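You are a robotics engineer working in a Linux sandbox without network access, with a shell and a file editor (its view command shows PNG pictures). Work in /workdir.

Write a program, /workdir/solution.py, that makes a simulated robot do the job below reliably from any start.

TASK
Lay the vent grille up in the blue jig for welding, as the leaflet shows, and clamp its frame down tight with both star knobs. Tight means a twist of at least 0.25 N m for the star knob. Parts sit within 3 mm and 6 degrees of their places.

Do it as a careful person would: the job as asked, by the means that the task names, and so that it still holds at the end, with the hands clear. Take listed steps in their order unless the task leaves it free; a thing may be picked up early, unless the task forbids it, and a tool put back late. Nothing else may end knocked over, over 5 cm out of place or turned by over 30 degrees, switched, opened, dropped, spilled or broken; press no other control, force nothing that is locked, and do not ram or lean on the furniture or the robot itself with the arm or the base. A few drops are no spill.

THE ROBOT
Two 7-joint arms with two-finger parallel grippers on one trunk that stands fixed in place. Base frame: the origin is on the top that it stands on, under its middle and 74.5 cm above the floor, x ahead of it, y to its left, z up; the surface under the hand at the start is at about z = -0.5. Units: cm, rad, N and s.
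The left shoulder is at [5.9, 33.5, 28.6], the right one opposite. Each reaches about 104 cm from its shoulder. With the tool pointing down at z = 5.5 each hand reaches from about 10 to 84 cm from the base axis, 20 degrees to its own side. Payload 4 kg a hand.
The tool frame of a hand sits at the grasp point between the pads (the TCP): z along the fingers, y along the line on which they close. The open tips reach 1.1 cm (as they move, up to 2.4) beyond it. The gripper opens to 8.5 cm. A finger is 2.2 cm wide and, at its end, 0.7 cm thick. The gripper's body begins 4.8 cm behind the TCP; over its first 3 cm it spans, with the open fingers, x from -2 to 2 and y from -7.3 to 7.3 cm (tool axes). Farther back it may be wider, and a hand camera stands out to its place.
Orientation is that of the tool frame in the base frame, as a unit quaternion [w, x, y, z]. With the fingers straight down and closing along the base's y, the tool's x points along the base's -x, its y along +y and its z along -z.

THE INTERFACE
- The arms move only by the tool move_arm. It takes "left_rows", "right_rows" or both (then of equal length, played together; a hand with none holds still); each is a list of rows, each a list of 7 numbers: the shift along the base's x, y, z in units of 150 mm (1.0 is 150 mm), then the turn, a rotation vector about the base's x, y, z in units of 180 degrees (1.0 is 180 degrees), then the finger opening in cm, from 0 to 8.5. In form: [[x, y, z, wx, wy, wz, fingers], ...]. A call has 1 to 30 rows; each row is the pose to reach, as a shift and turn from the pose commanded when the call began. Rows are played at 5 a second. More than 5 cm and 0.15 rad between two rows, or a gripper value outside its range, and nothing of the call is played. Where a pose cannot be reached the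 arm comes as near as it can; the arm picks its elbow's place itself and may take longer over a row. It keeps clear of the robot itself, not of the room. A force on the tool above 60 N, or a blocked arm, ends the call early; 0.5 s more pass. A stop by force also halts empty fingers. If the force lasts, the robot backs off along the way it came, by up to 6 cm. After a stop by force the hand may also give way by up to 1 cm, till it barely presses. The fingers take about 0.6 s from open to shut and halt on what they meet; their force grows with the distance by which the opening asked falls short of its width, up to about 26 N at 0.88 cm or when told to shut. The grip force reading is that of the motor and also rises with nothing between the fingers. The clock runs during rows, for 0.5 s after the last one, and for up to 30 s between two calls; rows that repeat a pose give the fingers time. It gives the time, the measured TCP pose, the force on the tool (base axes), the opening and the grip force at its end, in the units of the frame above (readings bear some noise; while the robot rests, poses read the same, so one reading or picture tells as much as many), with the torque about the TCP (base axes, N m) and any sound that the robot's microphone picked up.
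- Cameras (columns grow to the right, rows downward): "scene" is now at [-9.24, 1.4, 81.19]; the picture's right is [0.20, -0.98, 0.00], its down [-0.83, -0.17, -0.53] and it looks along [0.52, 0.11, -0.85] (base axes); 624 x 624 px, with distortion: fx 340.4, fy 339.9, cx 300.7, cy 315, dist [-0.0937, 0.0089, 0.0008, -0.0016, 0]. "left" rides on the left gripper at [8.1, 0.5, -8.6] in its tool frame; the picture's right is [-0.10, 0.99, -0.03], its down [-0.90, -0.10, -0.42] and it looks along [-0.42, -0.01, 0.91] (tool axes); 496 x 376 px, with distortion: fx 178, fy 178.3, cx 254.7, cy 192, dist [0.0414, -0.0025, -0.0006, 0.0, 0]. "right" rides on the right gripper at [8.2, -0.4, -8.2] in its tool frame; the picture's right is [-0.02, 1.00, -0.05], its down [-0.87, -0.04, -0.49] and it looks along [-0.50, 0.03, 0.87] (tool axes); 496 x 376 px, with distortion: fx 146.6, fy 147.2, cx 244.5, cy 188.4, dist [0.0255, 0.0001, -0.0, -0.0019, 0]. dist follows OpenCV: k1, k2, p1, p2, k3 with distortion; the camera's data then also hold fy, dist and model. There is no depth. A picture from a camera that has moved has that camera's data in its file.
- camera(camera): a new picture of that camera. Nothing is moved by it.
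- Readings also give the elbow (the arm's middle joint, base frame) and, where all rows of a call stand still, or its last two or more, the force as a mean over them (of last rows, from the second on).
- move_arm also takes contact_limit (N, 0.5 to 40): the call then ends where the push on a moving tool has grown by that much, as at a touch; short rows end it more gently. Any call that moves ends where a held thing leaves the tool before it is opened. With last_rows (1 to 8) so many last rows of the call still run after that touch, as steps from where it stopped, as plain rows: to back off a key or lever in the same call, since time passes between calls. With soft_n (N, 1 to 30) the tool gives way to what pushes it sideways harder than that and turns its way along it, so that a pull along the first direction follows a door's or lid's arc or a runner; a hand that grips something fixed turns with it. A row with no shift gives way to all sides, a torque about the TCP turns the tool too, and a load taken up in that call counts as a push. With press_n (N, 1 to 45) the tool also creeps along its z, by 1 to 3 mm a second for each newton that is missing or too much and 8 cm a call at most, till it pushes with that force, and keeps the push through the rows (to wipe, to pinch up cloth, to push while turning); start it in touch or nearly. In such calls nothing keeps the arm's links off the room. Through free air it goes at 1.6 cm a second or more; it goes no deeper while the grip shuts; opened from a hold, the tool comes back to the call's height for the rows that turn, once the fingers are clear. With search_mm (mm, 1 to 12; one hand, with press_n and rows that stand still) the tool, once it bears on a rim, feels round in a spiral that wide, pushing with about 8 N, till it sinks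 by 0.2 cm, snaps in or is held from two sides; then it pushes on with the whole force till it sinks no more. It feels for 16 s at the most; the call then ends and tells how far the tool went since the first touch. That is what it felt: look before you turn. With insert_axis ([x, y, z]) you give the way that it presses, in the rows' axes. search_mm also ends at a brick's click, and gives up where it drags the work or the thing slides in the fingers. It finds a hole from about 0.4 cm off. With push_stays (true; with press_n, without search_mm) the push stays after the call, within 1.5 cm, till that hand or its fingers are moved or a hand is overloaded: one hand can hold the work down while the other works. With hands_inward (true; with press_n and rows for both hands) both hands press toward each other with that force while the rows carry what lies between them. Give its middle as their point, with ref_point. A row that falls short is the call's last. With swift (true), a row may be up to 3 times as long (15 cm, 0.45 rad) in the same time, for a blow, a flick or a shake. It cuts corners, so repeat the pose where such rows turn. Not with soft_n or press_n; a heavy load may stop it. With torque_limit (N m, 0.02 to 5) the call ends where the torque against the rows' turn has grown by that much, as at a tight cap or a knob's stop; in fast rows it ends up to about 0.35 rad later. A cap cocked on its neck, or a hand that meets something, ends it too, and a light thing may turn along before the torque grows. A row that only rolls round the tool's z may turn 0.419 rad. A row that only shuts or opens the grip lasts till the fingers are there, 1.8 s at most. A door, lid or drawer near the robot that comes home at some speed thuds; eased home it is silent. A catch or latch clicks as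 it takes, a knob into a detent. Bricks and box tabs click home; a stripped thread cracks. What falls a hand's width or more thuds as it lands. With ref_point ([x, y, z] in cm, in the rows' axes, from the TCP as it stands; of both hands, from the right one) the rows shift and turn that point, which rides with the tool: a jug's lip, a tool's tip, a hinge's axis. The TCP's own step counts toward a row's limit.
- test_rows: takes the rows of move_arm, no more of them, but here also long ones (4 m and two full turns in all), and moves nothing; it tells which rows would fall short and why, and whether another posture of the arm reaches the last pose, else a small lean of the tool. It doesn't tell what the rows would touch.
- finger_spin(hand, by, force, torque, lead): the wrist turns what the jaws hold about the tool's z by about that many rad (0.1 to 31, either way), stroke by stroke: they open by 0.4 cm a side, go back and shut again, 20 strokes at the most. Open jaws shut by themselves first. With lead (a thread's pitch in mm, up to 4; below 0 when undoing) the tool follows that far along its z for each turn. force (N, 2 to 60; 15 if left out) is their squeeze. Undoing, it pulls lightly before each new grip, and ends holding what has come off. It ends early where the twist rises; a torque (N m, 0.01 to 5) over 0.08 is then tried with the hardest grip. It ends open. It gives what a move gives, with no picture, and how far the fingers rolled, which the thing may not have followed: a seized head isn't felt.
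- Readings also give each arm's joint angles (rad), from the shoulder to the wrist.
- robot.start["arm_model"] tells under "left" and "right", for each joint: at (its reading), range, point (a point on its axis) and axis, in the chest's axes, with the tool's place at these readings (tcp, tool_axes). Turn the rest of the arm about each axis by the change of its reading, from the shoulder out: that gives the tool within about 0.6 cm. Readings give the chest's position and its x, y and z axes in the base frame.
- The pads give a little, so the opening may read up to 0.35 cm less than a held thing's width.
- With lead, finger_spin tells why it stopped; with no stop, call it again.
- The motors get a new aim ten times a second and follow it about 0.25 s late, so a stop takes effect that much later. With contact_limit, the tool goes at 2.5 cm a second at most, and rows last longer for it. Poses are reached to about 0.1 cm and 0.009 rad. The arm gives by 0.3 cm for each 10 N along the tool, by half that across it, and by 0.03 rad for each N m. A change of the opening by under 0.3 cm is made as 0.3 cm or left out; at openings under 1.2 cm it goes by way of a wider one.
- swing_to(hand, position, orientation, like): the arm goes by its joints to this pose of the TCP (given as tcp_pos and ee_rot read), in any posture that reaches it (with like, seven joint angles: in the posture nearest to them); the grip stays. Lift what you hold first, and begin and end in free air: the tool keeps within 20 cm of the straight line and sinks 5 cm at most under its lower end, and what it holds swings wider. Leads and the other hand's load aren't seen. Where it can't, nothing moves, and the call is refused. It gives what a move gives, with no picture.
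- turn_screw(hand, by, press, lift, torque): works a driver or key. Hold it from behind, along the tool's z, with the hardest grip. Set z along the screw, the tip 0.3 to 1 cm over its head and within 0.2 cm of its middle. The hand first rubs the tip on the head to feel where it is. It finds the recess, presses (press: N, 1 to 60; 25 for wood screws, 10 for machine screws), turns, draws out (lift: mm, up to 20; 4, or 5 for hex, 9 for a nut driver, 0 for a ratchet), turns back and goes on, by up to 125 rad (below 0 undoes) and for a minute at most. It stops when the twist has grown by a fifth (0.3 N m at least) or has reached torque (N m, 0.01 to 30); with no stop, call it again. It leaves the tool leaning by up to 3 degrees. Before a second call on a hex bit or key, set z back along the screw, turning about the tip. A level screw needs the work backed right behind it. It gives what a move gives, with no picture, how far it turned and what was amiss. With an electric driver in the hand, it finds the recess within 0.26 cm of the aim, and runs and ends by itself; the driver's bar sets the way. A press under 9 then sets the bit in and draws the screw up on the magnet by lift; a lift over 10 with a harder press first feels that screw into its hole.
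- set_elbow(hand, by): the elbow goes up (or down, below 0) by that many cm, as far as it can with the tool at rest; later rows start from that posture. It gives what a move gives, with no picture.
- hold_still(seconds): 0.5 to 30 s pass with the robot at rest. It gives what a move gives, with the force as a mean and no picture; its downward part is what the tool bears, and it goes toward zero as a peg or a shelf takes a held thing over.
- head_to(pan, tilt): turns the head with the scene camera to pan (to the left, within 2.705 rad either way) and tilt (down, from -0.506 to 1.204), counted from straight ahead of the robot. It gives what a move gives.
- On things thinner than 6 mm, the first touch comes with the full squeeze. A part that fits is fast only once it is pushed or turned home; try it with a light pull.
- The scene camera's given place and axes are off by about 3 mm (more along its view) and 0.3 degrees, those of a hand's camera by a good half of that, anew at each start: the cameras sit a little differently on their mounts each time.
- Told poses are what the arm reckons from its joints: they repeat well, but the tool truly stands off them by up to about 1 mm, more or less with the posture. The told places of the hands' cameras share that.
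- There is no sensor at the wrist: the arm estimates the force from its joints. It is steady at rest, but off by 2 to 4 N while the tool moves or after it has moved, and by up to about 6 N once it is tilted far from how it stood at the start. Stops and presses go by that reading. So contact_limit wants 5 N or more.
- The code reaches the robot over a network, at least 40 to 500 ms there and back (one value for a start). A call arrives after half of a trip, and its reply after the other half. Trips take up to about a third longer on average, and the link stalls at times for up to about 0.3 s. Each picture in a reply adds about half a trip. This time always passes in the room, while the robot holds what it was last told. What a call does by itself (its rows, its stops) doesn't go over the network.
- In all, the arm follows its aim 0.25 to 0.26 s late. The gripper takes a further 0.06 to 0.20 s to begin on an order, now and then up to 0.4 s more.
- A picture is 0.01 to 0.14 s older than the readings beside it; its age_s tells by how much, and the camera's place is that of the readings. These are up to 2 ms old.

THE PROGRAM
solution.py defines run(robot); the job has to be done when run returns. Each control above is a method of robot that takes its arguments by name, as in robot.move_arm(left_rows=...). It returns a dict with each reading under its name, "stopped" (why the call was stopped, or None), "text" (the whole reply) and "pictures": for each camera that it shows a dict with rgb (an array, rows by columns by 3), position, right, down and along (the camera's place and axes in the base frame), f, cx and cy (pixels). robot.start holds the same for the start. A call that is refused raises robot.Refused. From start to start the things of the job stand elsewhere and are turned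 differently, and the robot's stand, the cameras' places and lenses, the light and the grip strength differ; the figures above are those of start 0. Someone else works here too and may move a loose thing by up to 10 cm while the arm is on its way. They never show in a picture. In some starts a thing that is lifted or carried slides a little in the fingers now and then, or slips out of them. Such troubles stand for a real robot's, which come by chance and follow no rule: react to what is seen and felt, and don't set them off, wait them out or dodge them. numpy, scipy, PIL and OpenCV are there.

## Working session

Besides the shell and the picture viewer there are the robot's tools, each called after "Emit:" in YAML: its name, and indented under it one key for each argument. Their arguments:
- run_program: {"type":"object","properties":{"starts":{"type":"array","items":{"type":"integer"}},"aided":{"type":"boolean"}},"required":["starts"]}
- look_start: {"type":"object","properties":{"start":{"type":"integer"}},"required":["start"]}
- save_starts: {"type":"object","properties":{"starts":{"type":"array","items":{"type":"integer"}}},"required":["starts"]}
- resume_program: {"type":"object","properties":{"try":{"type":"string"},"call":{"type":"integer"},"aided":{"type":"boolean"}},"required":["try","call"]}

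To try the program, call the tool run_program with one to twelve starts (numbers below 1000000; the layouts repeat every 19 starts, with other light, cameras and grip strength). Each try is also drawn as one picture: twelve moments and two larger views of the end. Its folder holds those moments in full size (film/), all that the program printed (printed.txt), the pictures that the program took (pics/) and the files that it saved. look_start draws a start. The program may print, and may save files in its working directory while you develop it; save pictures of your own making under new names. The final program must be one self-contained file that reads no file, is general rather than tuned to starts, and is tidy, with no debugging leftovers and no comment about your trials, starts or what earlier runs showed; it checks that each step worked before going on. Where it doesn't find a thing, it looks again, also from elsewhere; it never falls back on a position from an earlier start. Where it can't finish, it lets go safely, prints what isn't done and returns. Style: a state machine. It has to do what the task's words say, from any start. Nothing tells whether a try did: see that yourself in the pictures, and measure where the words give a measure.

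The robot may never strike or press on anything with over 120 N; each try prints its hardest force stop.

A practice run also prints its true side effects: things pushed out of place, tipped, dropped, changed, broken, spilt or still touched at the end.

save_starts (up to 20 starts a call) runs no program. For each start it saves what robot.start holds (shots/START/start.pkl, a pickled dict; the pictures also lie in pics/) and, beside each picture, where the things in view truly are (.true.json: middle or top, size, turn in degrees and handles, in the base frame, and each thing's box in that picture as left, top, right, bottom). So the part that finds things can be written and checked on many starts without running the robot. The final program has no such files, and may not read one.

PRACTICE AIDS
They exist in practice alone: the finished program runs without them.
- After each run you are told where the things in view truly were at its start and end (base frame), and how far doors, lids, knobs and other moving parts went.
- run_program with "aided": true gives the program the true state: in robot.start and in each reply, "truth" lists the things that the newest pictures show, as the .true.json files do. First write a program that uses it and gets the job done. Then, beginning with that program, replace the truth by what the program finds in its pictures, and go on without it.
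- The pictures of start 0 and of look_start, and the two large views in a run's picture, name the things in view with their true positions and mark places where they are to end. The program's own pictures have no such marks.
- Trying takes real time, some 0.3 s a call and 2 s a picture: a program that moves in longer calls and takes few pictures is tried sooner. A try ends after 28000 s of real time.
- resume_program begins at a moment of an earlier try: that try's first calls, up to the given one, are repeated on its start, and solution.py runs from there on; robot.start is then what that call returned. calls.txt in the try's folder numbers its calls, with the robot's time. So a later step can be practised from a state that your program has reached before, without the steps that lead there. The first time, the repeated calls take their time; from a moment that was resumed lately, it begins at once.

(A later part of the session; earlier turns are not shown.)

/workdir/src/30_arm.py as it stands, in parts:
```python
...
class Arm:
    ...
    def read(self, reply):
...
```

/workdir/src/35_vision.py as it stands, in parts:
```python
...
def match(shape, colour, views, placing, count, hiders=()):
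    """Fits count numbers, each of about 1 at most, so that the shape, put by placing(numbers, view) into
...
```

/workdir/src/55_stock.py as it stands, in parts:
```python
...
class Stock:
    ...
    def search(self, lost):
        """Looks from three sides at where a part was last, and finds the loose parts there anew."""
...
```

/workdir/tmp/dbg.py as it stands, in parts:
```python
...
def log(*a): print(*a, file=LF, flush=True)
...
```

View /workdir/tmp/ends.png

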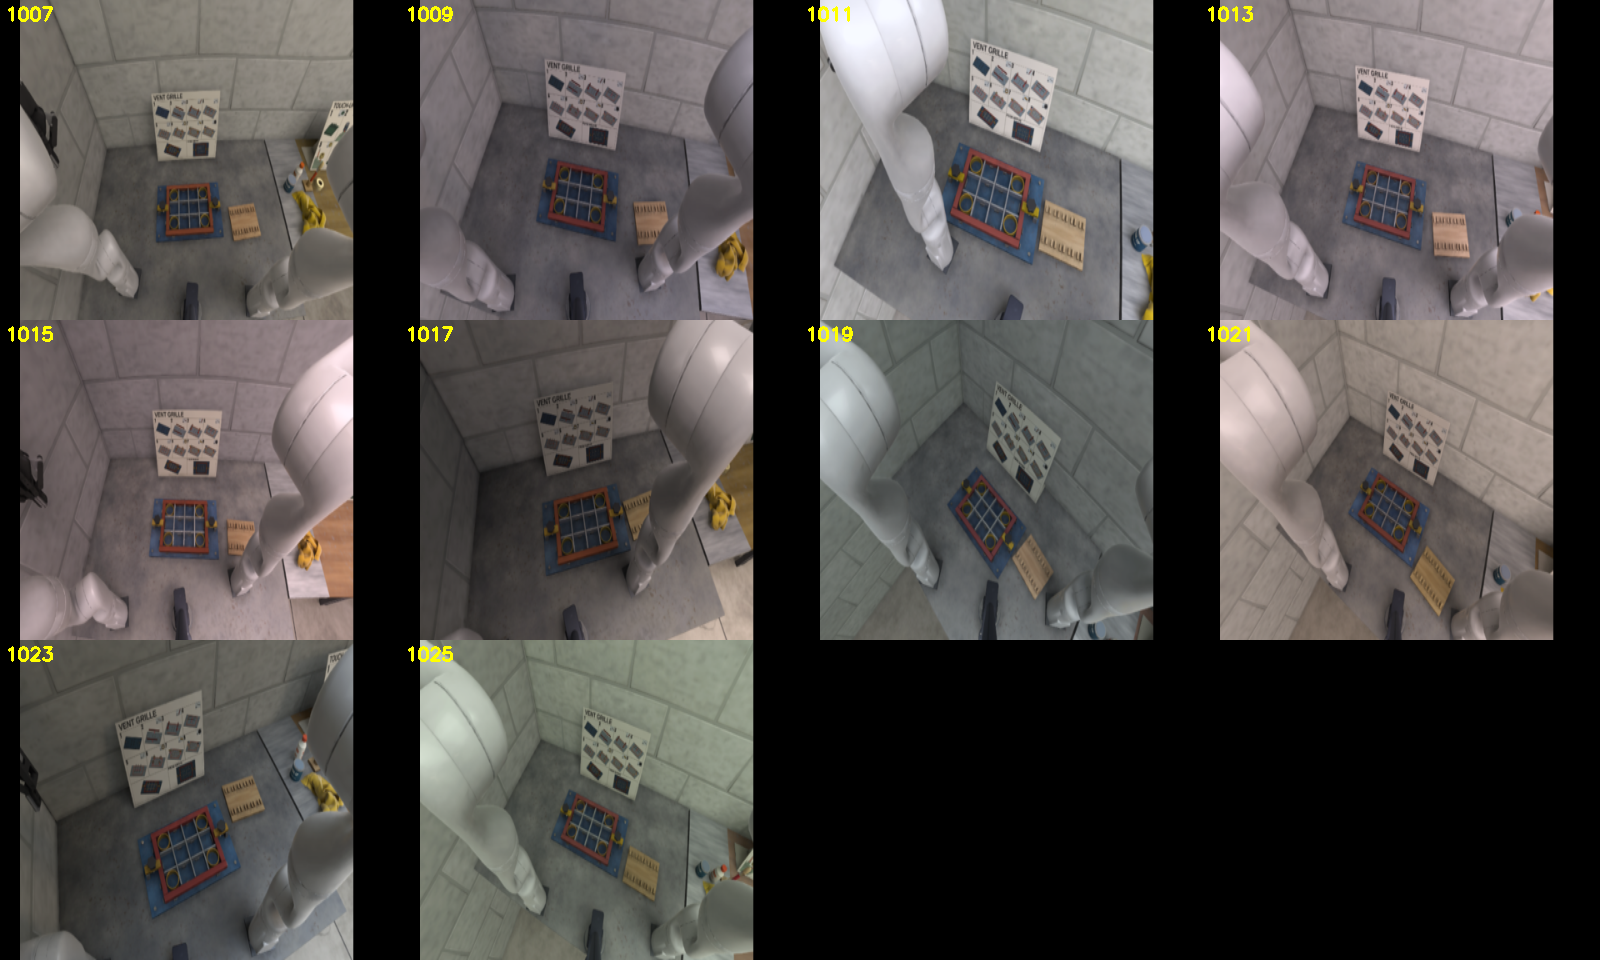

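```bash
cd /workdir; sed -n '1,42p' runs/016_start1023/log.txt | sed 's/  */ /g' | cut -c1-130; echo; sed -n '128,175p;262,270p;415,445p' runs/016_start1013/log.txt | sed 's/  */ /g' | cut -c1-170
```

```text
MEASURE t0 r0 c0 
 play touch [-0.03 0.04 1.52] F [2. 0. 1.] M [-0.07 0.3 0.06] op 0.00 stopped in row 21 (left hand): the force on the tool changed
 FELT 0.02
 CAL left [35.516, -8.177, 0.42, 0.188, 1.019] [-0.07 -0.01 -0.12]
 play touch [-0.01 -0.02 1.55] F [-1. 1. 1.] M [-0.27 -0.06 -0.05] op 0.00 stopped in row 20 (right hand): the force on the tool c
 FELT 0.05
 CAL right [35.654, -8.076, 0.45, 0.188, 1.018] [-0.09 0.16 0.09]
SURVEY t148 r140 c24 
 views v13-13
 views v14-14
 views v15-15
 views v16-16
 views v17-17
 views v18-18
 fit seek_rack rack v12 [ 50.8 -41. 0. ] d [0.26 0.67 0. ] [0. 0. 0.7] sup 0.65 0.00 
 views v19-21
 fit survey rack v19 [ 51. -40.3 0. ] d [-0.01 -0.59 0. ] [0. 0. 0.1] sup 0.72 0.00 
 FOUND no long tube best 0.00
 FOUND no short tube best 0.00
 found long bar v19 [ 51.4 -44.2 1.7] b 0.30 
 found long bar v19 [ 51.8 -49.5 1.7] b 0.26 
 found short bar v19 [ 51. -40.6 1.7] b 0.40 
 found short bar v19 [ 50.6 -36.9 1.7] b 0.32 
 found short bar v19 [ 49.2 -31.7 1.7] b 0.31 
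 FOUND no ring best 0.00
 FOUND no clamp best 0.00
 FOUND no knob best 0.00
 found long tube v12 [37.7 16.8 0.4] b 0.53 
 found long tube v12 [32.8 21.3 0.4] b 0.47 
 found short tube v12 [27.3 27.2 0.4] b 0.54 
 found short tube v12 [44.1 43.5 0.4] b 0.46 
 found ring v12 [41.7 31.7 0.4] b 0.43 
 found ring v12 [52.4 -0.7 0.4] b 0.40 
 found ring v12 [ 55.3 -19.4 0.4] b 0.35 
 FOUND no ring best 0.43
 found clamp v12 [32. 36.1 -0.1] b 0.38 
 found clamp v12 [ 8.6 20.4 -0.1] b 0.36 
 found knob v12 [54.2 -8.1 0.7] b 0.27 
 FOUND no knob best 0.27
 found ring v19 [ 69.2 -27.1 0.4] b 0.13 
 found knob v19 [65. 24.4 1.6] b 0.22 
CHOOSE t253 r489 c194 

RELEASE t639 r630 c101 
 fit release long bar v51 [38.8 3.1 1. ] d [ 0.02 -0. 0. ] [0. 0. 0.] sup 1.01 0.00 
TICK_OFF t644 r633 c101 
CHOOSE t644 r633 c101 
INSPECT t644 r633 c101 
 fit inspect long bar v52 [ 26.5 -37.5 1.2] d [-0.07 0.03 0. ] [ 0. 0. -0.] sup 0.99 0.00 
APPROACH t663 r643 c102 
 fit approach long bar v53 [ 26.4 -37.4 1.2] d [-0.09 -0.07 0. ] [0. 0. 0.] sup 0.97 0.00 
 fit approach long bar v52 [ 26.4 -37.4 1.2] d [-0.02 -0.03 0. ] [ 0. 0. -0.1] sup 0.98 0.00 
PICK t672 r649 c103 long bar right w0.50 op2.50 rough0 at [-0.1 0. -0.54] z[-0.17 0. -0.98]
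 fit pick long bar v54 [ 26.4 -37.5 1.2] d [ 0.03 -0.02 0. ] [0. 0. 0.1] sup 0.99 0.00 
 play take [-0.03 0.01 -0.03] F [1. 2. 1.] M [-0.54 0.04 0.27] op 0.48 
CARRY t683 r657 c103 
AIM t683 r657 c103 
 fit has_slid long bar v55 [32.5 4.1 7.1] d [-0.01 -0.03 0.04] [-0. -0.5 0.1] sup 0.94 0.00 
INSERT t688 r664 c103 
 play insert [-0.01 -0.03 0.59] F [ 1. -1. -0.] M [0.08 0.18 0.16] op 0.48 stopped in row 17 (right hand): the force on the tool change
 play insert [-0.01 -0.04 0.6 ] F [ 2. -1. -1.] M [-0.06 0.12 0.11] op 0.48 stopped in row 7 (right hand): the force on the tool changed
 play insert [0.04 0.09 0.56] F [ 2. -0. -2.] M [-0.13 0.18 0.02] op 0.48 stopped in row 7 (right hand): the force on the tool changed
 play insert [-0.04 -0.16 0.55] F [ 2. -4. -0.] M [0. 0.13 0.07] op 0.48 stopped in row 7 (right hand): the force on the tool changed
 play insert [0.01 0.17 0.58] F [ 2. 1. -0.] M [-0.46 0.3 0.05] op 0.48 stopped in row 7 (right hand): the force on the tool changed
 play insert [-0.02 -0.31 0.6 ] F [ 2. -0. -2.] M [-0.48 0.2 -0.03] op 0.48 stopped in row 6 (right hand): the force on the tool changed
 play insert [0.01 0.29 0.56] F [ 2. 2. -1.] M [-0.41 0.14 -0.01] op 0.48 stopped in row 7 (right hand): the force on the tool changed
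 play insert [-0.03 -0.42 0.58] F [ 3. -0. -2.] M [-0.1 0.32 0. ] op 0.48 stopped in row 7 (right hand): the force on the tool changed
 play insert [0.08 0.28 0.6 ] F [ 2. 2. -1.] M [0.03 0.14 0.07] op 0.48 stopped in row 7 (right hand): the force on the tool changed
 TROUBLE the long bar does not go into its seat
RECOVER t729 r709 c103 
PUT_DOWN t731 r712 c103 
 play put_down [-0.04 0.01 0.94] F [ 1. -0. -1.] M [-0.09 0.19 0.22] op 0.48 stopped in row 15 (right hand): the force on the tool change
SEARCH t749 r730 c104 
 views v57-59
 FOUND long bar v57 [42.4 29.9 0. ] b 0.33 
CHOOSE t782 r772 c125 
INSPECT t782 r772 c125 
 fit inspect long bar v60 [42.4 29.9 0. ] d [-0.03 -0.04 0. ] [ 0. 0. -0.] sup 0.97 0.00 
APPROACH t806 r785 c126 
 fit approach long bar v61 [42.4 29.9 0. ] d [-0.08 0.03 0. ] [ 0. 0. -0.] sup 0.95 0.00 
 fit approach long bar v60 [42.4 29.9 0. ] d [0.03 0.02 0. ] [ 0. 0. -0.] sup 0.98 0.00 
PICK t814 r789 c126 long bar left w0.50 op2.50 rough0 at [ 0. -0. -0.8] z[-0. -0. -1.]
 fit pick long bar v62 [42.4 29.9 0. ] d [-0. 0.03 0. ] [-0. -0. 0.] sup 0.97 0.00 
 play take [ 0.03 -0. -0.01] F [-2. -1. 1.] M [ 0.12 -0.37 0.16] op 0.48 
CARRY t827 r799 c126 
AIM t827 r799 c126 
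 fit has_slid long bar v63 [32.4 4.1 7.2] d [-0.05 -0.02 0.06] [-0. -0.3 0. ] sup 0.83 0.00 
INSERT t831 r806 c126 
 play insert [ 0.01 -0.02 0.08] F [-0. 0. 3.] M [-0.18 -0.09 0.15] op 0.48 
RELEASE t838 r813 c126 
 fit release long bar v65 [32.5 4. 1. ] d [0.06 0. 0. ] [0. 0. 0.2] sup 1.01 0.00 
INSERT t1119 r1035 c135 
 play insert [0.04 0.01 0.49] F [ 0. 0. -1.] M [-0.23 -0.17 0.07] op 5.52 stopped in row 17 (right hand): the force on the tool change
 play insert [-0.01 0.03 0.49] F [-2. -1. 2.] M [ 0.04 -0.17 0.2 ] op 5.52 stopped in row 6 (right hand): the force on the tool changed
 play insert [ 0.02 -0.06 0.43] F [-1. 1. 1.] M [-0.3 -0.19 0.23] op 5.52 stopped in row 6 (right hand): the force on the tool changed
 play insert [0.01 0.02 0.38] F [-2. -1. 7.] M [ 0. -0.23 0.27] op 5.52 
RELEASE t1137 r1053 c136 
 fit release ring v95 [40.5 -6.8 1. ] d [-0.04 -0.13 0. ] [ 0. 0. -0.1] sup 0.45 0.00 
SEARCH t1142 r1057 c136 
 views v96-98
 play touch [-0.02 -0.01 1.47] F [-0. -1. -0.] M [ 0.08 -0.1 0.03] op 0.00 stopped in row 21 (left hand): the force on the tool changed
 FELT -0.03
 play touch [-0.01 -0.02 1.48] F [-2. -2. -0.] M [ 0.17 -0.34 0.15] op 0.00 stopped in row 21 (left hand): the force on the tool changed
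 FELT -0.02
TICK_OFF t1854 r1616 c167 
CHOOSE t1854 r1616 c167 
INSPECT t1854 r1616 c167 
 fit inspect knob v142 [52.6 51.3 0.3] d [0.01 0.08 0. ] [0. 0. 0.5] sup 0.97 0.00 
APPROACH t1865 r1625 c167 
 fit approach knob v143 [52.6 51.4 0.3] d [-0.03 -0.02 0. ] [ 0. 0. -1.1] sup 0.98 0.00 
 fit approach knob v142 [52.6 51.4 0.3] d [-0.01 -0.01 0. ] [ 0. 0. -0.2] sup 1.00 0.00 
PICK t1869 r1627 c167 knob left w3.59 op5.59 rough0 at [ 0. 0. -0.13] z[ 0. 0. -1.]
 fit pick knob v144 [52.6 51.4 0.3] d [-0.07 -0.02 0. ] [ 0. 0. -0.3] sup 0.96 0.00 
 play take [-0.01 -0. 0.01] F [-3. -1. 1.] M [ 0.08 -0.37 0.12] op 3.56 
CARRY t1882 r1636 c167 
AIM t1882 r1636 c168 
 fit has_slid knob v145 [ 33.3 -12.7 8.1] d [0.13 0.01 0.17] [0.1 1.9 0. ] sup 0.90 0.00 
INSERT t1889 r1644 c168 
 play insert [0. 0.06 0.55] F [-1. 0. 1.] M [ 0. -0.18 0.07] op 3.56 stopped in row 17 (left hand): the force on the tool changed
 play insert [-0.04 0.16 0.55] F [-2. 2. 1.] M [ 0.02 -0.27 0.04] op 3.56 stopped in row 7 (left hand): the force on the tool changed 
 play insert [ 0.03 -0.26 0.53] F [-2. 0. 0.] M [-0.01 -0.26 0.12] op 3.56 stopped in row 7 (left hand): the force on the tool changed 
SCREW t1903 r1654 c168 
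 spin [ 33.47 -12.87 7.21] [ 0.95 0.79 -0.12 1.49 0.1 0.87 0.27] [-0.5 -0.5 -1.1] [0.02, -0.02, 0.02] ['fingers rolled: 3.316', 'strokes: 2', 'stopped: the grip shut on n
 TROUBLE the knob does not get tight
RECOVER t1926 r1669 c168 
SEARCH t1927 r1670 c168 
 views v147-149
 FOUND knob v147 [ 37.4 -21.7 0.4] b 0.43 
CHOOSE t1956 r1699 c179 
INSPECT t1956 r1699 c179 
 fit inspect knob v150 [ 37.4 -21.7 0.4] d [0.01 0.02 0. ] [-0. 0. -0.] sup 1.00 0.00 
```

```bash
cd /workdir; cat src/35_vision.py src/20_kit.py
```

```text
# ---------------------------------------------------------------- seeing

# Each hue as a mix of red, green and blue that is 0 on grey.
HUES = {'red': (1, -1.4, 0.4), 'gold': (-0.5, 1.5, -1), 'wood': (1, 0, -1), 'blue': (-1, 0, 1)}
BALL = unit(np.array([p for p in itertools.product((-1, 0, 1), repeat=3) if any(p)], float))


def ramp(value, low, high):
    return np.clip((value - low) / (high - low), 0, 1)


def grid(frame, x, y, step):
    """Points of a frame's xy plane; rows run along its x."""
    u, v = np.meshgrid(np.arange(x[0], x[1] + step / 2, step), np.arange(y[0], y[1] + step / 2, step))
    return apply(frame, np.dstack([u, v, 0 * u]))


def sample(image, pixels):
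    count = pixels.size // 2
    sheet = np.zeros((count // 128 + 1, 128, 2), np.float32)
    sheet.reshape(-1, 2)[:count] = pixels.reshape(-1, 2)
    values = cv2.remap(image, sheet, None, cv2.INTER_LINEAR, borderMode=cv2.BORDER_REPLICATE)
    return values.reshape(sheet.size // 2, -1)[:count].reshape(pixels.shape[:-1] + image.shape[2:])


class View:
    """One picture, with the place of its camera and the pixels that the robot itself hides."""

    def __init__(self, picture, mount=np.eye(4), white=(1, 1, 1)):
        u, _, vt = np.linalg.svd(np.transpose([picture['right'], picture['down'], picture['along']]))
        self.told = pose(picture['position']) @ axes(*(u @ vt).T)
        self.T = self.told @ mount
        self.focal = np.float32([picture['f'], picture.get('fy', picture['f'])])
        self.centre = np.float32([picture['cx'], picture['cy']])
        self.dist = np.float32(picture.get('dist', np.zeros(5)))
        self.rgb = np.float32(picture['rgb'] / np.array(white))
        self.clear = np.pad(np.ones(np.array(self.rgb.shape[:2]) - 4, np.float32), 2)
        self.fields = {}

    def pixels(self, local):
        x, y = np.moveaxis(local[..., :2] / np.maximum(local[..., 2:], 1e-3), -1, 0)
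        k1, k2, p1, p2, k3 = self.dist
        r = np.minimum(x * x + y * y, 1.4 * norm(self.centre / self.focal) ** 2)
        g = 1 + r * (k1 + r * (k2 + r * k3)) + np.clip(2 * (p1 * y + p2 * x), -0.1, 0.1)
        return (np.stack([x * g + p2 * r, y * g + p1 * r], -1) * self.focal + self.centre).clip(-5000, 5000)

    def project(self, points):
        return self.pixels(apply(inv(self.T), points))

    def faces(self, points, radius=0.0):
        """Which balls round the points reach into the picture."""
        local = apply(inv(self.T), points)
        return np.all(np.abs(local[..., :2]) - radius < local[..., 2:] * self.centre / self.focal, -1)

    def cover(self, corners, mask=None):
        """Blanks the pixels of a convex body."""
        local = apply(inv(self.T), corners)
        pixels = self.pixels(local[local[:, 2] > 0.2 * norm(local)])
        if len(pixels) > 2:
            cv2.fillConvexPoly(self.clear if mask is None else mask, cv2.convexHull(np.int32(pixels.round())), 0)

    def hue(self, colour, rgb=None):
        rgb = cv2.GaussianBlur(self.rgb, (0, 0), 0.7) if rgb is None else rgb
        return rgb @ np.float32(HUES[colour]) / (rgb.mean(-1) + 8)

    def likeness(self, colour):
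        """How much each pixel has the colour, from 0 to 1."""
        red, gold, warm = self.hue('red'), self.hue('gold'), self.hue('wood')
        if colour == 'red':
            return ramp(red, 0.17, 0.35)
        if colour in ('gold', 'wood'):
            return (ramp(gold, 0.1, 0.28) if colour == 'gold' else ramp(warm, 0.15, 0.3)) * ramp(red - gold, 0.25, 0.1)
        grey = ramp(np.maximum(np.abs(warm), np.abs(red)), 0.32, 0.16)
        if colour == 'steel':
            return grey
        light = cv2.GaussianBlur(self.rgb.max(2), (0, 0), 0.7)
        around = cv2.GaussianBlur(light * self.clear, (0, 0), 25) / (cv2.GaussianBlur(self.clear, (0, 0), 25) + 1e-3)
        return grey * ramp(light / (around + 1), 1.05, 0.7)

    def field(self, colour, blur):
        """The colour's likeness, its edges as vectors at twice their angle, and whether the pixel is clear."""
        if colour not in self.fields:
            soft = cv2.GaussianBlur(self.rgb, (0, 0), 0.7)
            level = cv2.GaussianBlur(soft.mean(2), (0, 0), 5)[..., None] + 15
            dy, dx = np.gradient(soft, axis=(0, 1)) / level
            edges = cv2.GaussianBlur(np.dstack([(dx * dx - dy * dy).sum(2), 2 * (dx * dy).sum(2)]), (0, 0), 0.6)
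            edges /= norm(edges)[..., None] + 0.07 ** 2 + 0.2 * cv2.dilate(norm(edges), np.ones((5, 5)))[..., None]
            like = self.likeness(colour)
            self.fields[colour] = np.dstack([like, edges * (cv2.dilate(like, np.ones((3, 3))) * self.clear)[..., None]])
        return np.dstack([cv2.GaussianBlur(self.fields[colour], (0, 0), blur), self.clear])

    def read(self, image, points):
        """An image's values at points of the room, and whether those are in sight."""
        pixels = self.project(points)
        return sample(image, pixels), sample(self.clear, pixels) > 0.99

    def outline(self, shape, T, creases, hiders):
        """Which of the shape's edge points show when it lies at T in the camera's frame."""
        eye, pixels = inv(T)[:3, 3], self.pixels(apply(T, shape.points))
        toward = unit(eye - shape.points)
        first, second = (shape.face1 * toward).sum(1), (shape.face2 * toward).sum(1)
        shown = first * second < 0
        if creases:
            shown |= (np.minimum(first, second) > 0) & ((shape.face1 * shape.face2).sum(1) < 0.8)
        k = np.flatnonzero(shown & (sample(self.clear, pixels) > 0.99))
        beside = shape.points[k] + 0.03 * (shape.face1[k] + shape.face2[k])
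        hidden = np.zeros(len(k), bool)
        for solid in shape.solids:
            hidden |= solid.hides(eye, beside, -0.01)
        for solid in hiders:
            hidden |= solid.hides(self.T[:3, 3], apply(self.T @ T, beside), -0.1)
        return k[~hidden]

    def edges(self, shape, colour, placing, x, span, hiders):
        """The edge points that show, and how much each counts: those round the top face most. Across each,
        its pixel's change with x, and how much of an edge each offset has."""
        T = placing(x, self)
        by_hue = colour in ('blue', 'wood')
        k = self.outline(shape, T, not by_hue, hiders)
        offsets = np.arange(-span - 3, span + 3.1, 0.5)
        up = (self.T @ T)[2, :3]
        counts = np.where((np.maximum(shape.face1[k] @ up, shape.face2[k] @ up) > 0.5) | by_hue, 1, 0.5)
        if not len(k):
            return k, counts, np.zeros((0, len(x))), np.zeros((0, len(offsets) - 12))
        points = shape.points[k]
        pixels = self.pixels(apply(T, points))
        along = unit(self.pixels(apply(T, points + 0.01 * shape.tangents[k])) - pixels)
        across = along[:, ::-1] * (-1, 1)
        outward = self.pixels(apply(T, points + 0.01 * (shape.face1[k] + shape.face2[k]))) - pixels
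        across *= np.where((outward * across).sum(1) < 0, -1, 1)[:, None]
        slopes = [((self.pixels(apply(placing(x + 0.01 * step, self), points)) - pixels) * across).sum(1) / 0.01
                  for step in np.eye(len(x))]
        line = pixels[:, None] + across[:, None] * offsets[:, None]
        rgb = np.mean([sample(self.rgb, line + step * along[:, None]) for step in (-1.5, -0.5, 0.5, 1.5)], 0)
        if by_hue:
            rise = -2 * ndimage.gaussian_filter1d(self.hue(colour, rgb), 2, 1, order=1)
            rise *= np.where((colour == 'blue') & (points[:, 2] > 0.01), -1, 1)[:, None]
            strength = np.maximum(rise, 0) / 0.05
        else:
            level = ndimage.gaussian_filter1d(rgb.mean(-1), 12, 1) + 15
            strength = 2 * norm(ndimage.gaussian_filter1d(rgb, 1.5, 1, order=1)) / level / 0.07
            if colour in HUES:
                strength *= 0.3 + 0.7 * ndimage.maximum_filter1d(ramp(self.hue(colour, rgb), 0.05, 0.2), 11, 1)
        strength *= ndimage.minimum_filter1d(sample(self.clear, line), 5, 1)
        return k, counts, np.transpose(slopes), (strength ** 1.5 / (1 + strength ** 1.5))[:, 6:-6]


def likeliest(slopes, evidence, x, share):
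    """The step from x, of about share in each number, that puts the edge points on most evidence."""
    rows, middle = np.arange(len(slopes)), evidence.shape[1] // 2

    def ranked(steps, table):
        columns = np.clip(np.rint(2 * steps @ slopes.T).astype(int) + middle, 0, 2 * middle)
        return steps[np.argsort(0.3 * ((x + steps) ** 2).sum(1) - table[rows, columns].sum(1))]

    table = np.pad(evidence[:, 1:-1], ((0, 0), (1, 1)))
    wide = np.maximum(table, ndimage.gaussian_filter1d(ndimage.maximum_filter1d(table, 1 + middle // 8, 1), 1 + middle / 16, 1))
    tries = np.random.default_rng(0).normal(size=(4000, len(x))) * np.linspace(0, 1.5, 4000)[:, None] ** 0.3 * share
    ways = np.linalg.eigh(slopes.T @ slopes)[1].T[::-1]
    scan = np.sinh(np.linspace(-2.5, 2.5, 61))[:, None] / 6
    ends = []
    for step in [tries[0], *ranked(tries, wide)[:7]]:
        for reach, which in ((2.5, wide), (1.0, wide), (2.5, table), (0.4, table)):
            for way in ways:
                step = ranked(step + scan * way * reach * share, which)[0]
        ends.append(step)
    return ranked(np.array(ends), table)[0]


def match(shape, colour, views, placing, count, hiders=()):
    """Fits count numbers, each of about 1 at most, so that the shape, put by placing(numbers, view) into
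    each camera's frame, lies on the pictures' edges. Also gives the edge points that show, how much each
    counts, and how well it has found an edge."""
    x, span = np.zeros(count), 0
    for share in (0, 1.0, 0.4, 0, 0):
        found = [view.edges(shape, colour, placing, x, span if share else 4, hiders) for view in views]
        shown, counts, slopes, evidence = (np.concatenate(part) for part in zip(*found))
        if len(slopes) < 12:
            return x, np.zeros(1, int), np.ones(1), np.zeros(1)
        if not span:
            span = int(np.clip(2.5 * np.percentile(norm(slopes), 90), 4, 50))
        elif share:
            x = x + likeliest(slopes, evidence * counts[:, None], x, share)
        else:
            peak = 3 + (evidence[:, 3:-3] * np.exp(-(np.arange(-5, 6) / 9) ** 2)
                        * (evidence == ndimage.maximum_filter1d(evidence, 3, 1))[:, 3:-3]).argmax(1)
            before, height, after = (evidence[np.arange(len(peak)), peak + i] for i in (-1, 0, 1))
            offset = (peak - 8 + (before - after) / np.minimum(before - 2 * height + after, -1e-6) / 2) / 2
            trust, step = ramp(height, 0.15, 0.5) * (height >= np.maximum(before, after)), np.zeros(count)
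            for _ in range(6):
                weight = counts * trust / (1 + ((offset - slopes @ step) / 0.9) ** 2) ** 2
                normal = slopes.T * weight @ slopes + np.eye(count)
                step = np.linalg.solve(normal, slopes.T @ (weight * offset) - x)
            x = x + step
    return x, shown, counts, trust * (np.abs(offset - slopes @ step) < 1.4)


# ---------------------------------------------------------------- the kit
# Nominal sizes in cm; the kit's true scale is measured on the jig. The jig's frame lies in the middle of
# the plate's top, with x across the plate, away from the robot, and y along it.

PLATE = np.array([12.91, 20.92])
PLATE_THICKNESS = 1.0
STUD_AT, STUD_HEIGHT = 16.55, 3.8
SIDEWAYS = axes((1, 0, 0), (0, 0, 1), (0, 1, 0))

# Stops, mirrored into all quarters: the axis that they face, the face's place and back, their middle and length.
STOPS = [(0, 3.5, 1, 3.2, 2.0), (0, 2.9, -1, 3.2, 2.0), (0, 9.3, -1, 3.2, 1.6), (0, 11.4, 1, 10.0, 1.6),
         (1, 14.6, 1, 10.4, 1.6), (1, 14.6, 1, 6.0, 1.6), (1, 12.5, -1, 0.0, 3.0)]


def jig_shape(scale):
    solids = [box(*PLATE, (-PLATE_THICKNESS, 0))]
    for side in (1, -1):
        for axis, face, back, middle, length in STOPS:
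            profile = [(face, 0), (face + back * 0.6, 0), (face + back * 0.6, 0.9), (face + back * 0.3, 0.9), (face, 0.5)]
            frame = axes(side * np.eye(3)[axis], UP, np.eye(3)[1 - axis])
            solids += [Prism(profile, at - length / 2, at + length / 2, frame) for at in {middle, -middle}]
        heel = pose((0, side * 19.15, 0))
        solids += [box(1.88, 0.8, (0, 2), heel), box((1.25, 1.88), 0.8, (2, 2.7), heel),
                   box((-1.88, -1.25), 0.8, (2, 2.7), heel), Prism(polygon(0.4, 12, 0, side * STUD_AT), 0, STUD_HEIGHT)]
    return Shape(scale, solids)


def tube_solids(length):
    return [box(length / 2, 1, 1)], [box(length / 2, 0.975, 0.975)]


def bar_solids(length, notches, up):
    """A flat bar on edge, notched to half its height from above (up = 1) or from below (up = -1)."""
    ends = [-length / 2] + [at + side * 0.3 for at in notches for side in (-1, 1)] + [length / 2]
    outline = [(ends[-1], up), (ends[-1], -up), (ends[0], -up), (ends[0], up)]
    for at in notches:
        outline += [(at + x, up * z) for x, z in ((-0.55, 1), (-0.3, 0.7), (-0.3, 0), (0.3, 0), (0.3, 0.7), (0.55, 1))]
    teeth = [box(span, 0.25, (0, up)) for span in zip(ends[::2], ends[1::2])]
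    return [box(length / 2, 0.25, (-up, 0))] + teeth, [Prism(outline, -0.25, 0.25, SIDEWAYS)]


def ring_solids():
    outer, inner = polygon(2.82, 18), polygon(2.58, 18)
    wall = [Prism([outer[i - 1], outer[i], inner[i], inner[i - 1]], -0.95, 0.95) for i in range(18)]
    return wall, [Prism(polygon(2.83, 36), -0.95, 0.95), Prism(polygon(2.53, 36), -0.95, 0.95, hole=True)]


def clamp_solids():
    body = box(3.5, 1.2, 0.5)
    return [body], [body, Prism(polygon(0.48, 18), -0.5, 0.5, hole=True)]


def knob_solids():
    hub = Prism(polygon(0.9, 12), -1.25, 0.1)
    star = polygon(1.84 + 0.15 * np.cos(np.arange(48) * np.pi / 4), 48)
    return [hub, Prism(polygon(1.72, 12), 0.1, 1.25)], [hub, Prism(star, 0.18, 1.17)]


def rack_solids():
    board = box(7.5, 9, 0.6)
    blocks = [box(1, (side * 0.35, side * 1.1), (0.6, 1.7), pose((x, 3.6 * slot, 0)))
              for x in (-4.5, 4.5) for slot in range(-2, 3) for side in (1, -1)]
    return [board] + blocks, [board]


class Kind:
    """One sort of part: its looks, how often it repeats in a full turn, the ways it can rest, and its seats in the jig."""

    def __init__(self, scale, name, colour, size, solids, turns, seats):
        self.name, self.colour, self.turns = name, colour, turns
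        self.sort = name.split()[-1]
        self.half = np.array(size) * scale / 2
        self.shape = Shape(scale, *solids)
        self.round, self.long = turns > 2, size[0] > 10
        self.hull = Prism(polygon(self.half[0], 16), -self.half[2], self.half[2]) if self.round else box(*self.half)
        self.seats = [pose(np.array(seat[:3]) * scale, seat[3] * DEG) for seat in seats]
        rolls = {'tube': 4, 'ring': 2, 'clamp': 2}.get(self.sort, 1)
        self.rolls = np.array([motion(turn=(2 * np.pi * k / rolls, 0, 0)) for k in range(rolls)])
        rests = {'tube': (0,), 'bar': (0, 90, 180), 'knob': (0, 57, 90, 180)}.get(self.sort, (0, 90))
        self.rests = np.array([motion(turn=(roll * DEG, 0, 0)) for roll in rests])
        self.twins = np.array([pose(yaw=yaw * DEG) @ roll for yaw in range(0, 360, 30 if self.round else 180) for roll in self.rolls])

    def upright(self, T):
        """Of the poses that look the same, the most upright one."""
        return max(T @ self.rolls, key=lambda twin: twin[2, 2])

    def tilt(self, T):
        return np.arccos(np.clip(self.upright(T)[2, 2], -1, 1))

    def is_level(self, T):
        """Whether the part lies level, so that a grasp takes it just as planned."""
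        return self.tilt(T) < 0.01 or (self.long and np.abs(T[2, :3]).max() > 0.99995)

    def misfit(self, A, B):
        """How far the part's corners lie apart between two poses."""
        T = self.upright(inv(A) @ B)
        T = T @ pose(yaw=(0 if self.round else wrapped(yaw_of(T), np.pi)) - yaw_of(T))
        return norm(apply(T, self.hull.corners) - self.hull.corners).max()


def kit(scale):
    """The parts in the leaflet's order."""
    both = (1, -1)
    return [Kind(scale, *row) for row in (
        ('long tube', 'red', (29.1, 2, 2), tube_solids(29.1), 2, [(s * 10.35, 0, 1, 90) for s in both]),
        ('short tube', 'red', (18.58, 2, 2), tube_solids(18.58), 2, [(0, s * 13.55, 1, 0) for s in both]),
        ('long bar', 'steel', (24.9, 0.5, 2), bar_solids(24.9, (-6.4, 0, 6.4), 1), 2, [(s * 3.2, 0, 1, 90) for s in both]),
        ('short bar', 'steel', (18.5, 0.5, 2), bar_solids(18.5, (-3.2, 3.2), -1), 2, [(0, y, 1, 0) for y in (0, 6.4, -6.4)]),
        ('ring', 'gold', (5.65, 5.65, 2), ring_solids(), 24, [(s * 6.4, t * 9.6, 1, 0) for s in both for t in both]),
        ('clamp', 'gold', (7, 2.4, 1), clamp_solids(), 2, [(0, s * STUD_AT, 2.5, 90) for s in both]),
        ('knob', 'dark', (4, 4, 2.5), knob_solids(), 6, [(0, s * STUD_AT, 4.25, 0) for s in both]))]


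def rack_kind(scale):
    return Kind(scale, 'rack', 'wood', (15, 18, 1.2), rack_solids(), 2, [])


class Part:
    def __init__(self, kind, T):
        self.kind, self.T = kind, T
        self.seat, self.was_held = None, False

    def solids(self):
        return [solid.at(self.T) for solid in self.kind.shape.solids]
```

```bash
cd /workdir; cat > tmp/ins.py <<'E'
import sys,re,glob,collections
import numpy as np
R=collections.defaultdict(list)
for pat in sys.argv[1:]:
  for f in sorted(glob.glob('/workdir/runs/%s/log.txt'%pat)):
    L=open(f).read().split('\n'); cur=None
    for i,l in enumerate(L):
        if l.startswith('PICK'):
            m=re.search(r'c\d+ (.*) (left|right) w(\S+)',l); kind=m[1]; side=m[2][0]+m[3]
        if l.startswith('INSERT'): cur=[]
        elif l.startswith('  play insert') and cur is not None:
            v=[float(x) for x in re.search(r'\[(.*?)\]',l)[1].split()]; F=re.search(r'F \[(.*?)\]',l)[1].replace('.','').split()
            cur.append('%.2f%s'%(v[2]-.1,'!' if 'stopped' in l else '('+F[2]+')'))
        elif l[:1].isupper() and cur is not None:
            nxt=[x.split()[0] for x in L[i:i+25] if x[:1].isupper()][:3]
            R[kind].append((f.split('/')[-2].replace('_start','s'),i,side,cur,nxt)); cur=None
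for k,v in R.items():
    easy=[float(re.match(r'[-\d.]+',x[3][0])[0]) for x in v if len(x[3])==1 and '!' not in x[3][0]]
    print('==',k,len(v),'easy',len(easy),np.percentile(easy,[0,50,90,100]).round(2))
    for x in v:
        if len(x[3])!=1 or '!' in x[3][0] or 'SEARCH' in x[4]: print('  ',x[0],x[1],x[2],' '.join(x[3]),' '.join(x[4][:2]).lower())
E
python3 tmp/ins.py '01[356]_*'; grep -h CAL runs/016_*/log.txt
```

```text
== long tube 42 easy 38 [-0.07  0.    0.08  0.22]
   013s4 72 l2.14 0.33! release feel
   013s4 94 l2.14 0.16! release tick_off
   016s1021 70 l2.15 0.24! release feel
   016s1025 53 l2.05 0.28! release feel
== short tube 42 easy 42 [-0.11 -0.01  0.04  0.09]
== long bar 43 easy 40 [-0.08 -0.    0.07  0.27]
   016s1013 153 r0.50 0.49! 0.50! 0.46! 0.45! 0.48! 0.50! 0.46! 0.48! 0.50! recover put_down
   016s1017 132 r0.52 0.24! release feel
   016s1019 139 l0.49 0.73! 0.08(3) release feel
== short bar 60 easy 56 [-0.06  0.    0.06  0.19]
   013s8 240 r0.49 1.15! 1.12! 1.08! 1.19! 0.03(3) release feel
   016s1013 190 l0.50 0.28! release feel
   016s1015 188 r0.49 0.26! release feel
   016s1015 210 r0.49 0.18! release tick_off
== ring 79 easy 78 [-0.09 -0.05 -0.01  0.03]
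   015s24 470 l5.95 -0.01(1) release search
   016s1013 266 r5.60 0.39! 0.39! 0.33! 0.28(7) release search
== clamp 39 easy 39 [-0.09  0.    0.04  0.41]
== knob 40 easy 32 [-0.15  0.05  0.15  0.27]
   013s13 627 r3.74 0.16! screw release
   013s13 657 l3.74 0.25! screw release
   013s4 596 l3.87 0.02! screw release
   015s24 649 l3.81 0.34! screw release
   016s1013 435 l3.59 0.45! 0.45! 0.43! screw recover
   016s1015 379 r3.54 0.37! screw release
   016s1017 367 r3.77 0.07! screw release
   016s1021 362 l3.90 0.40! screw release
  CAL left [37.203, 4.482, 0.4, 0.15, 0.94] [0.08 0.12 0.13]
  CAL right [37.302, 4.572, 0.41, 0.15, 0.94] [-0.02  0.13 -0.6 ]
  CAL left [34.434, -3.408, 0.86, -0.254, 0.955] [-0.15 -0.08 -0.17]
  CAL right [34.342, -3.519, 0.85, -0.251, 0.955] [ 0.09  0.17 -0.  ]
  CAL left [30.876, 22.027, 0.79, 0.172, 1.069] [-0.12  0.07 -0.29]
  CAL right [30.827, 21.976, 0.66, 0.17, 1.066] [ 0.12  0.04 -0.06]
  CAL left [35.628, 3.577, 0.03, -0.147, 0.993] [-0.12  0.08 -0.14]
  CAL right [35.677, 3.529, -0.01, -0.148, 0.989] [-0.19 -0.13  0.16]
  CAL left [32.622, -6.646, 0.4, -0.195, 0.979] [-0.2   0.02  0.16]
  CAL right [32.723, -6.672, 0.46, -0.198, 0.978] [-0.18  0.1   0.15]
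  CAL left [32.374, -16.274, 0.96, -0.179, 1.043] [ 0.01  0.02 -0.13]
  CAL right [32.368, -16.274, 0.94, -0.177, 1.04] [-0.04 -0.    0.15]
  CAL left [33.123, 8.2, 0.11, -0.566, 0.988] [-0.13  0.02  0.18]
  CAL right [33.11, 8.184, 0.09, -0.562, 0.988] [-0.11  0.18 -0.26]
  CAL left [38.793, 13.203, 1.02, -0.257, 1.078] [-0.26  0.12  0.34]
  CAL right [38.784, 13.204, 0.98, -0.257, 1.074] [-0.17  0.03 -0.04]
  CAL left [35.516, -8.177, 0.42, 0.188, 1.019] [-0.07 -0.01 -0.12]
  CAL right [35.654, -8.076, 0.45, 0.188, 1.018] [-0.09  0.16  0.09]
  CAL left [40.023, 10.608, 0.91, -0.169, 1.027] [ 0.13 -0.17  0.37]
  CAL right [39.97, 10.644, 0.9, -0.166, 1.022] [-0.02 -0.03  0.04]
```

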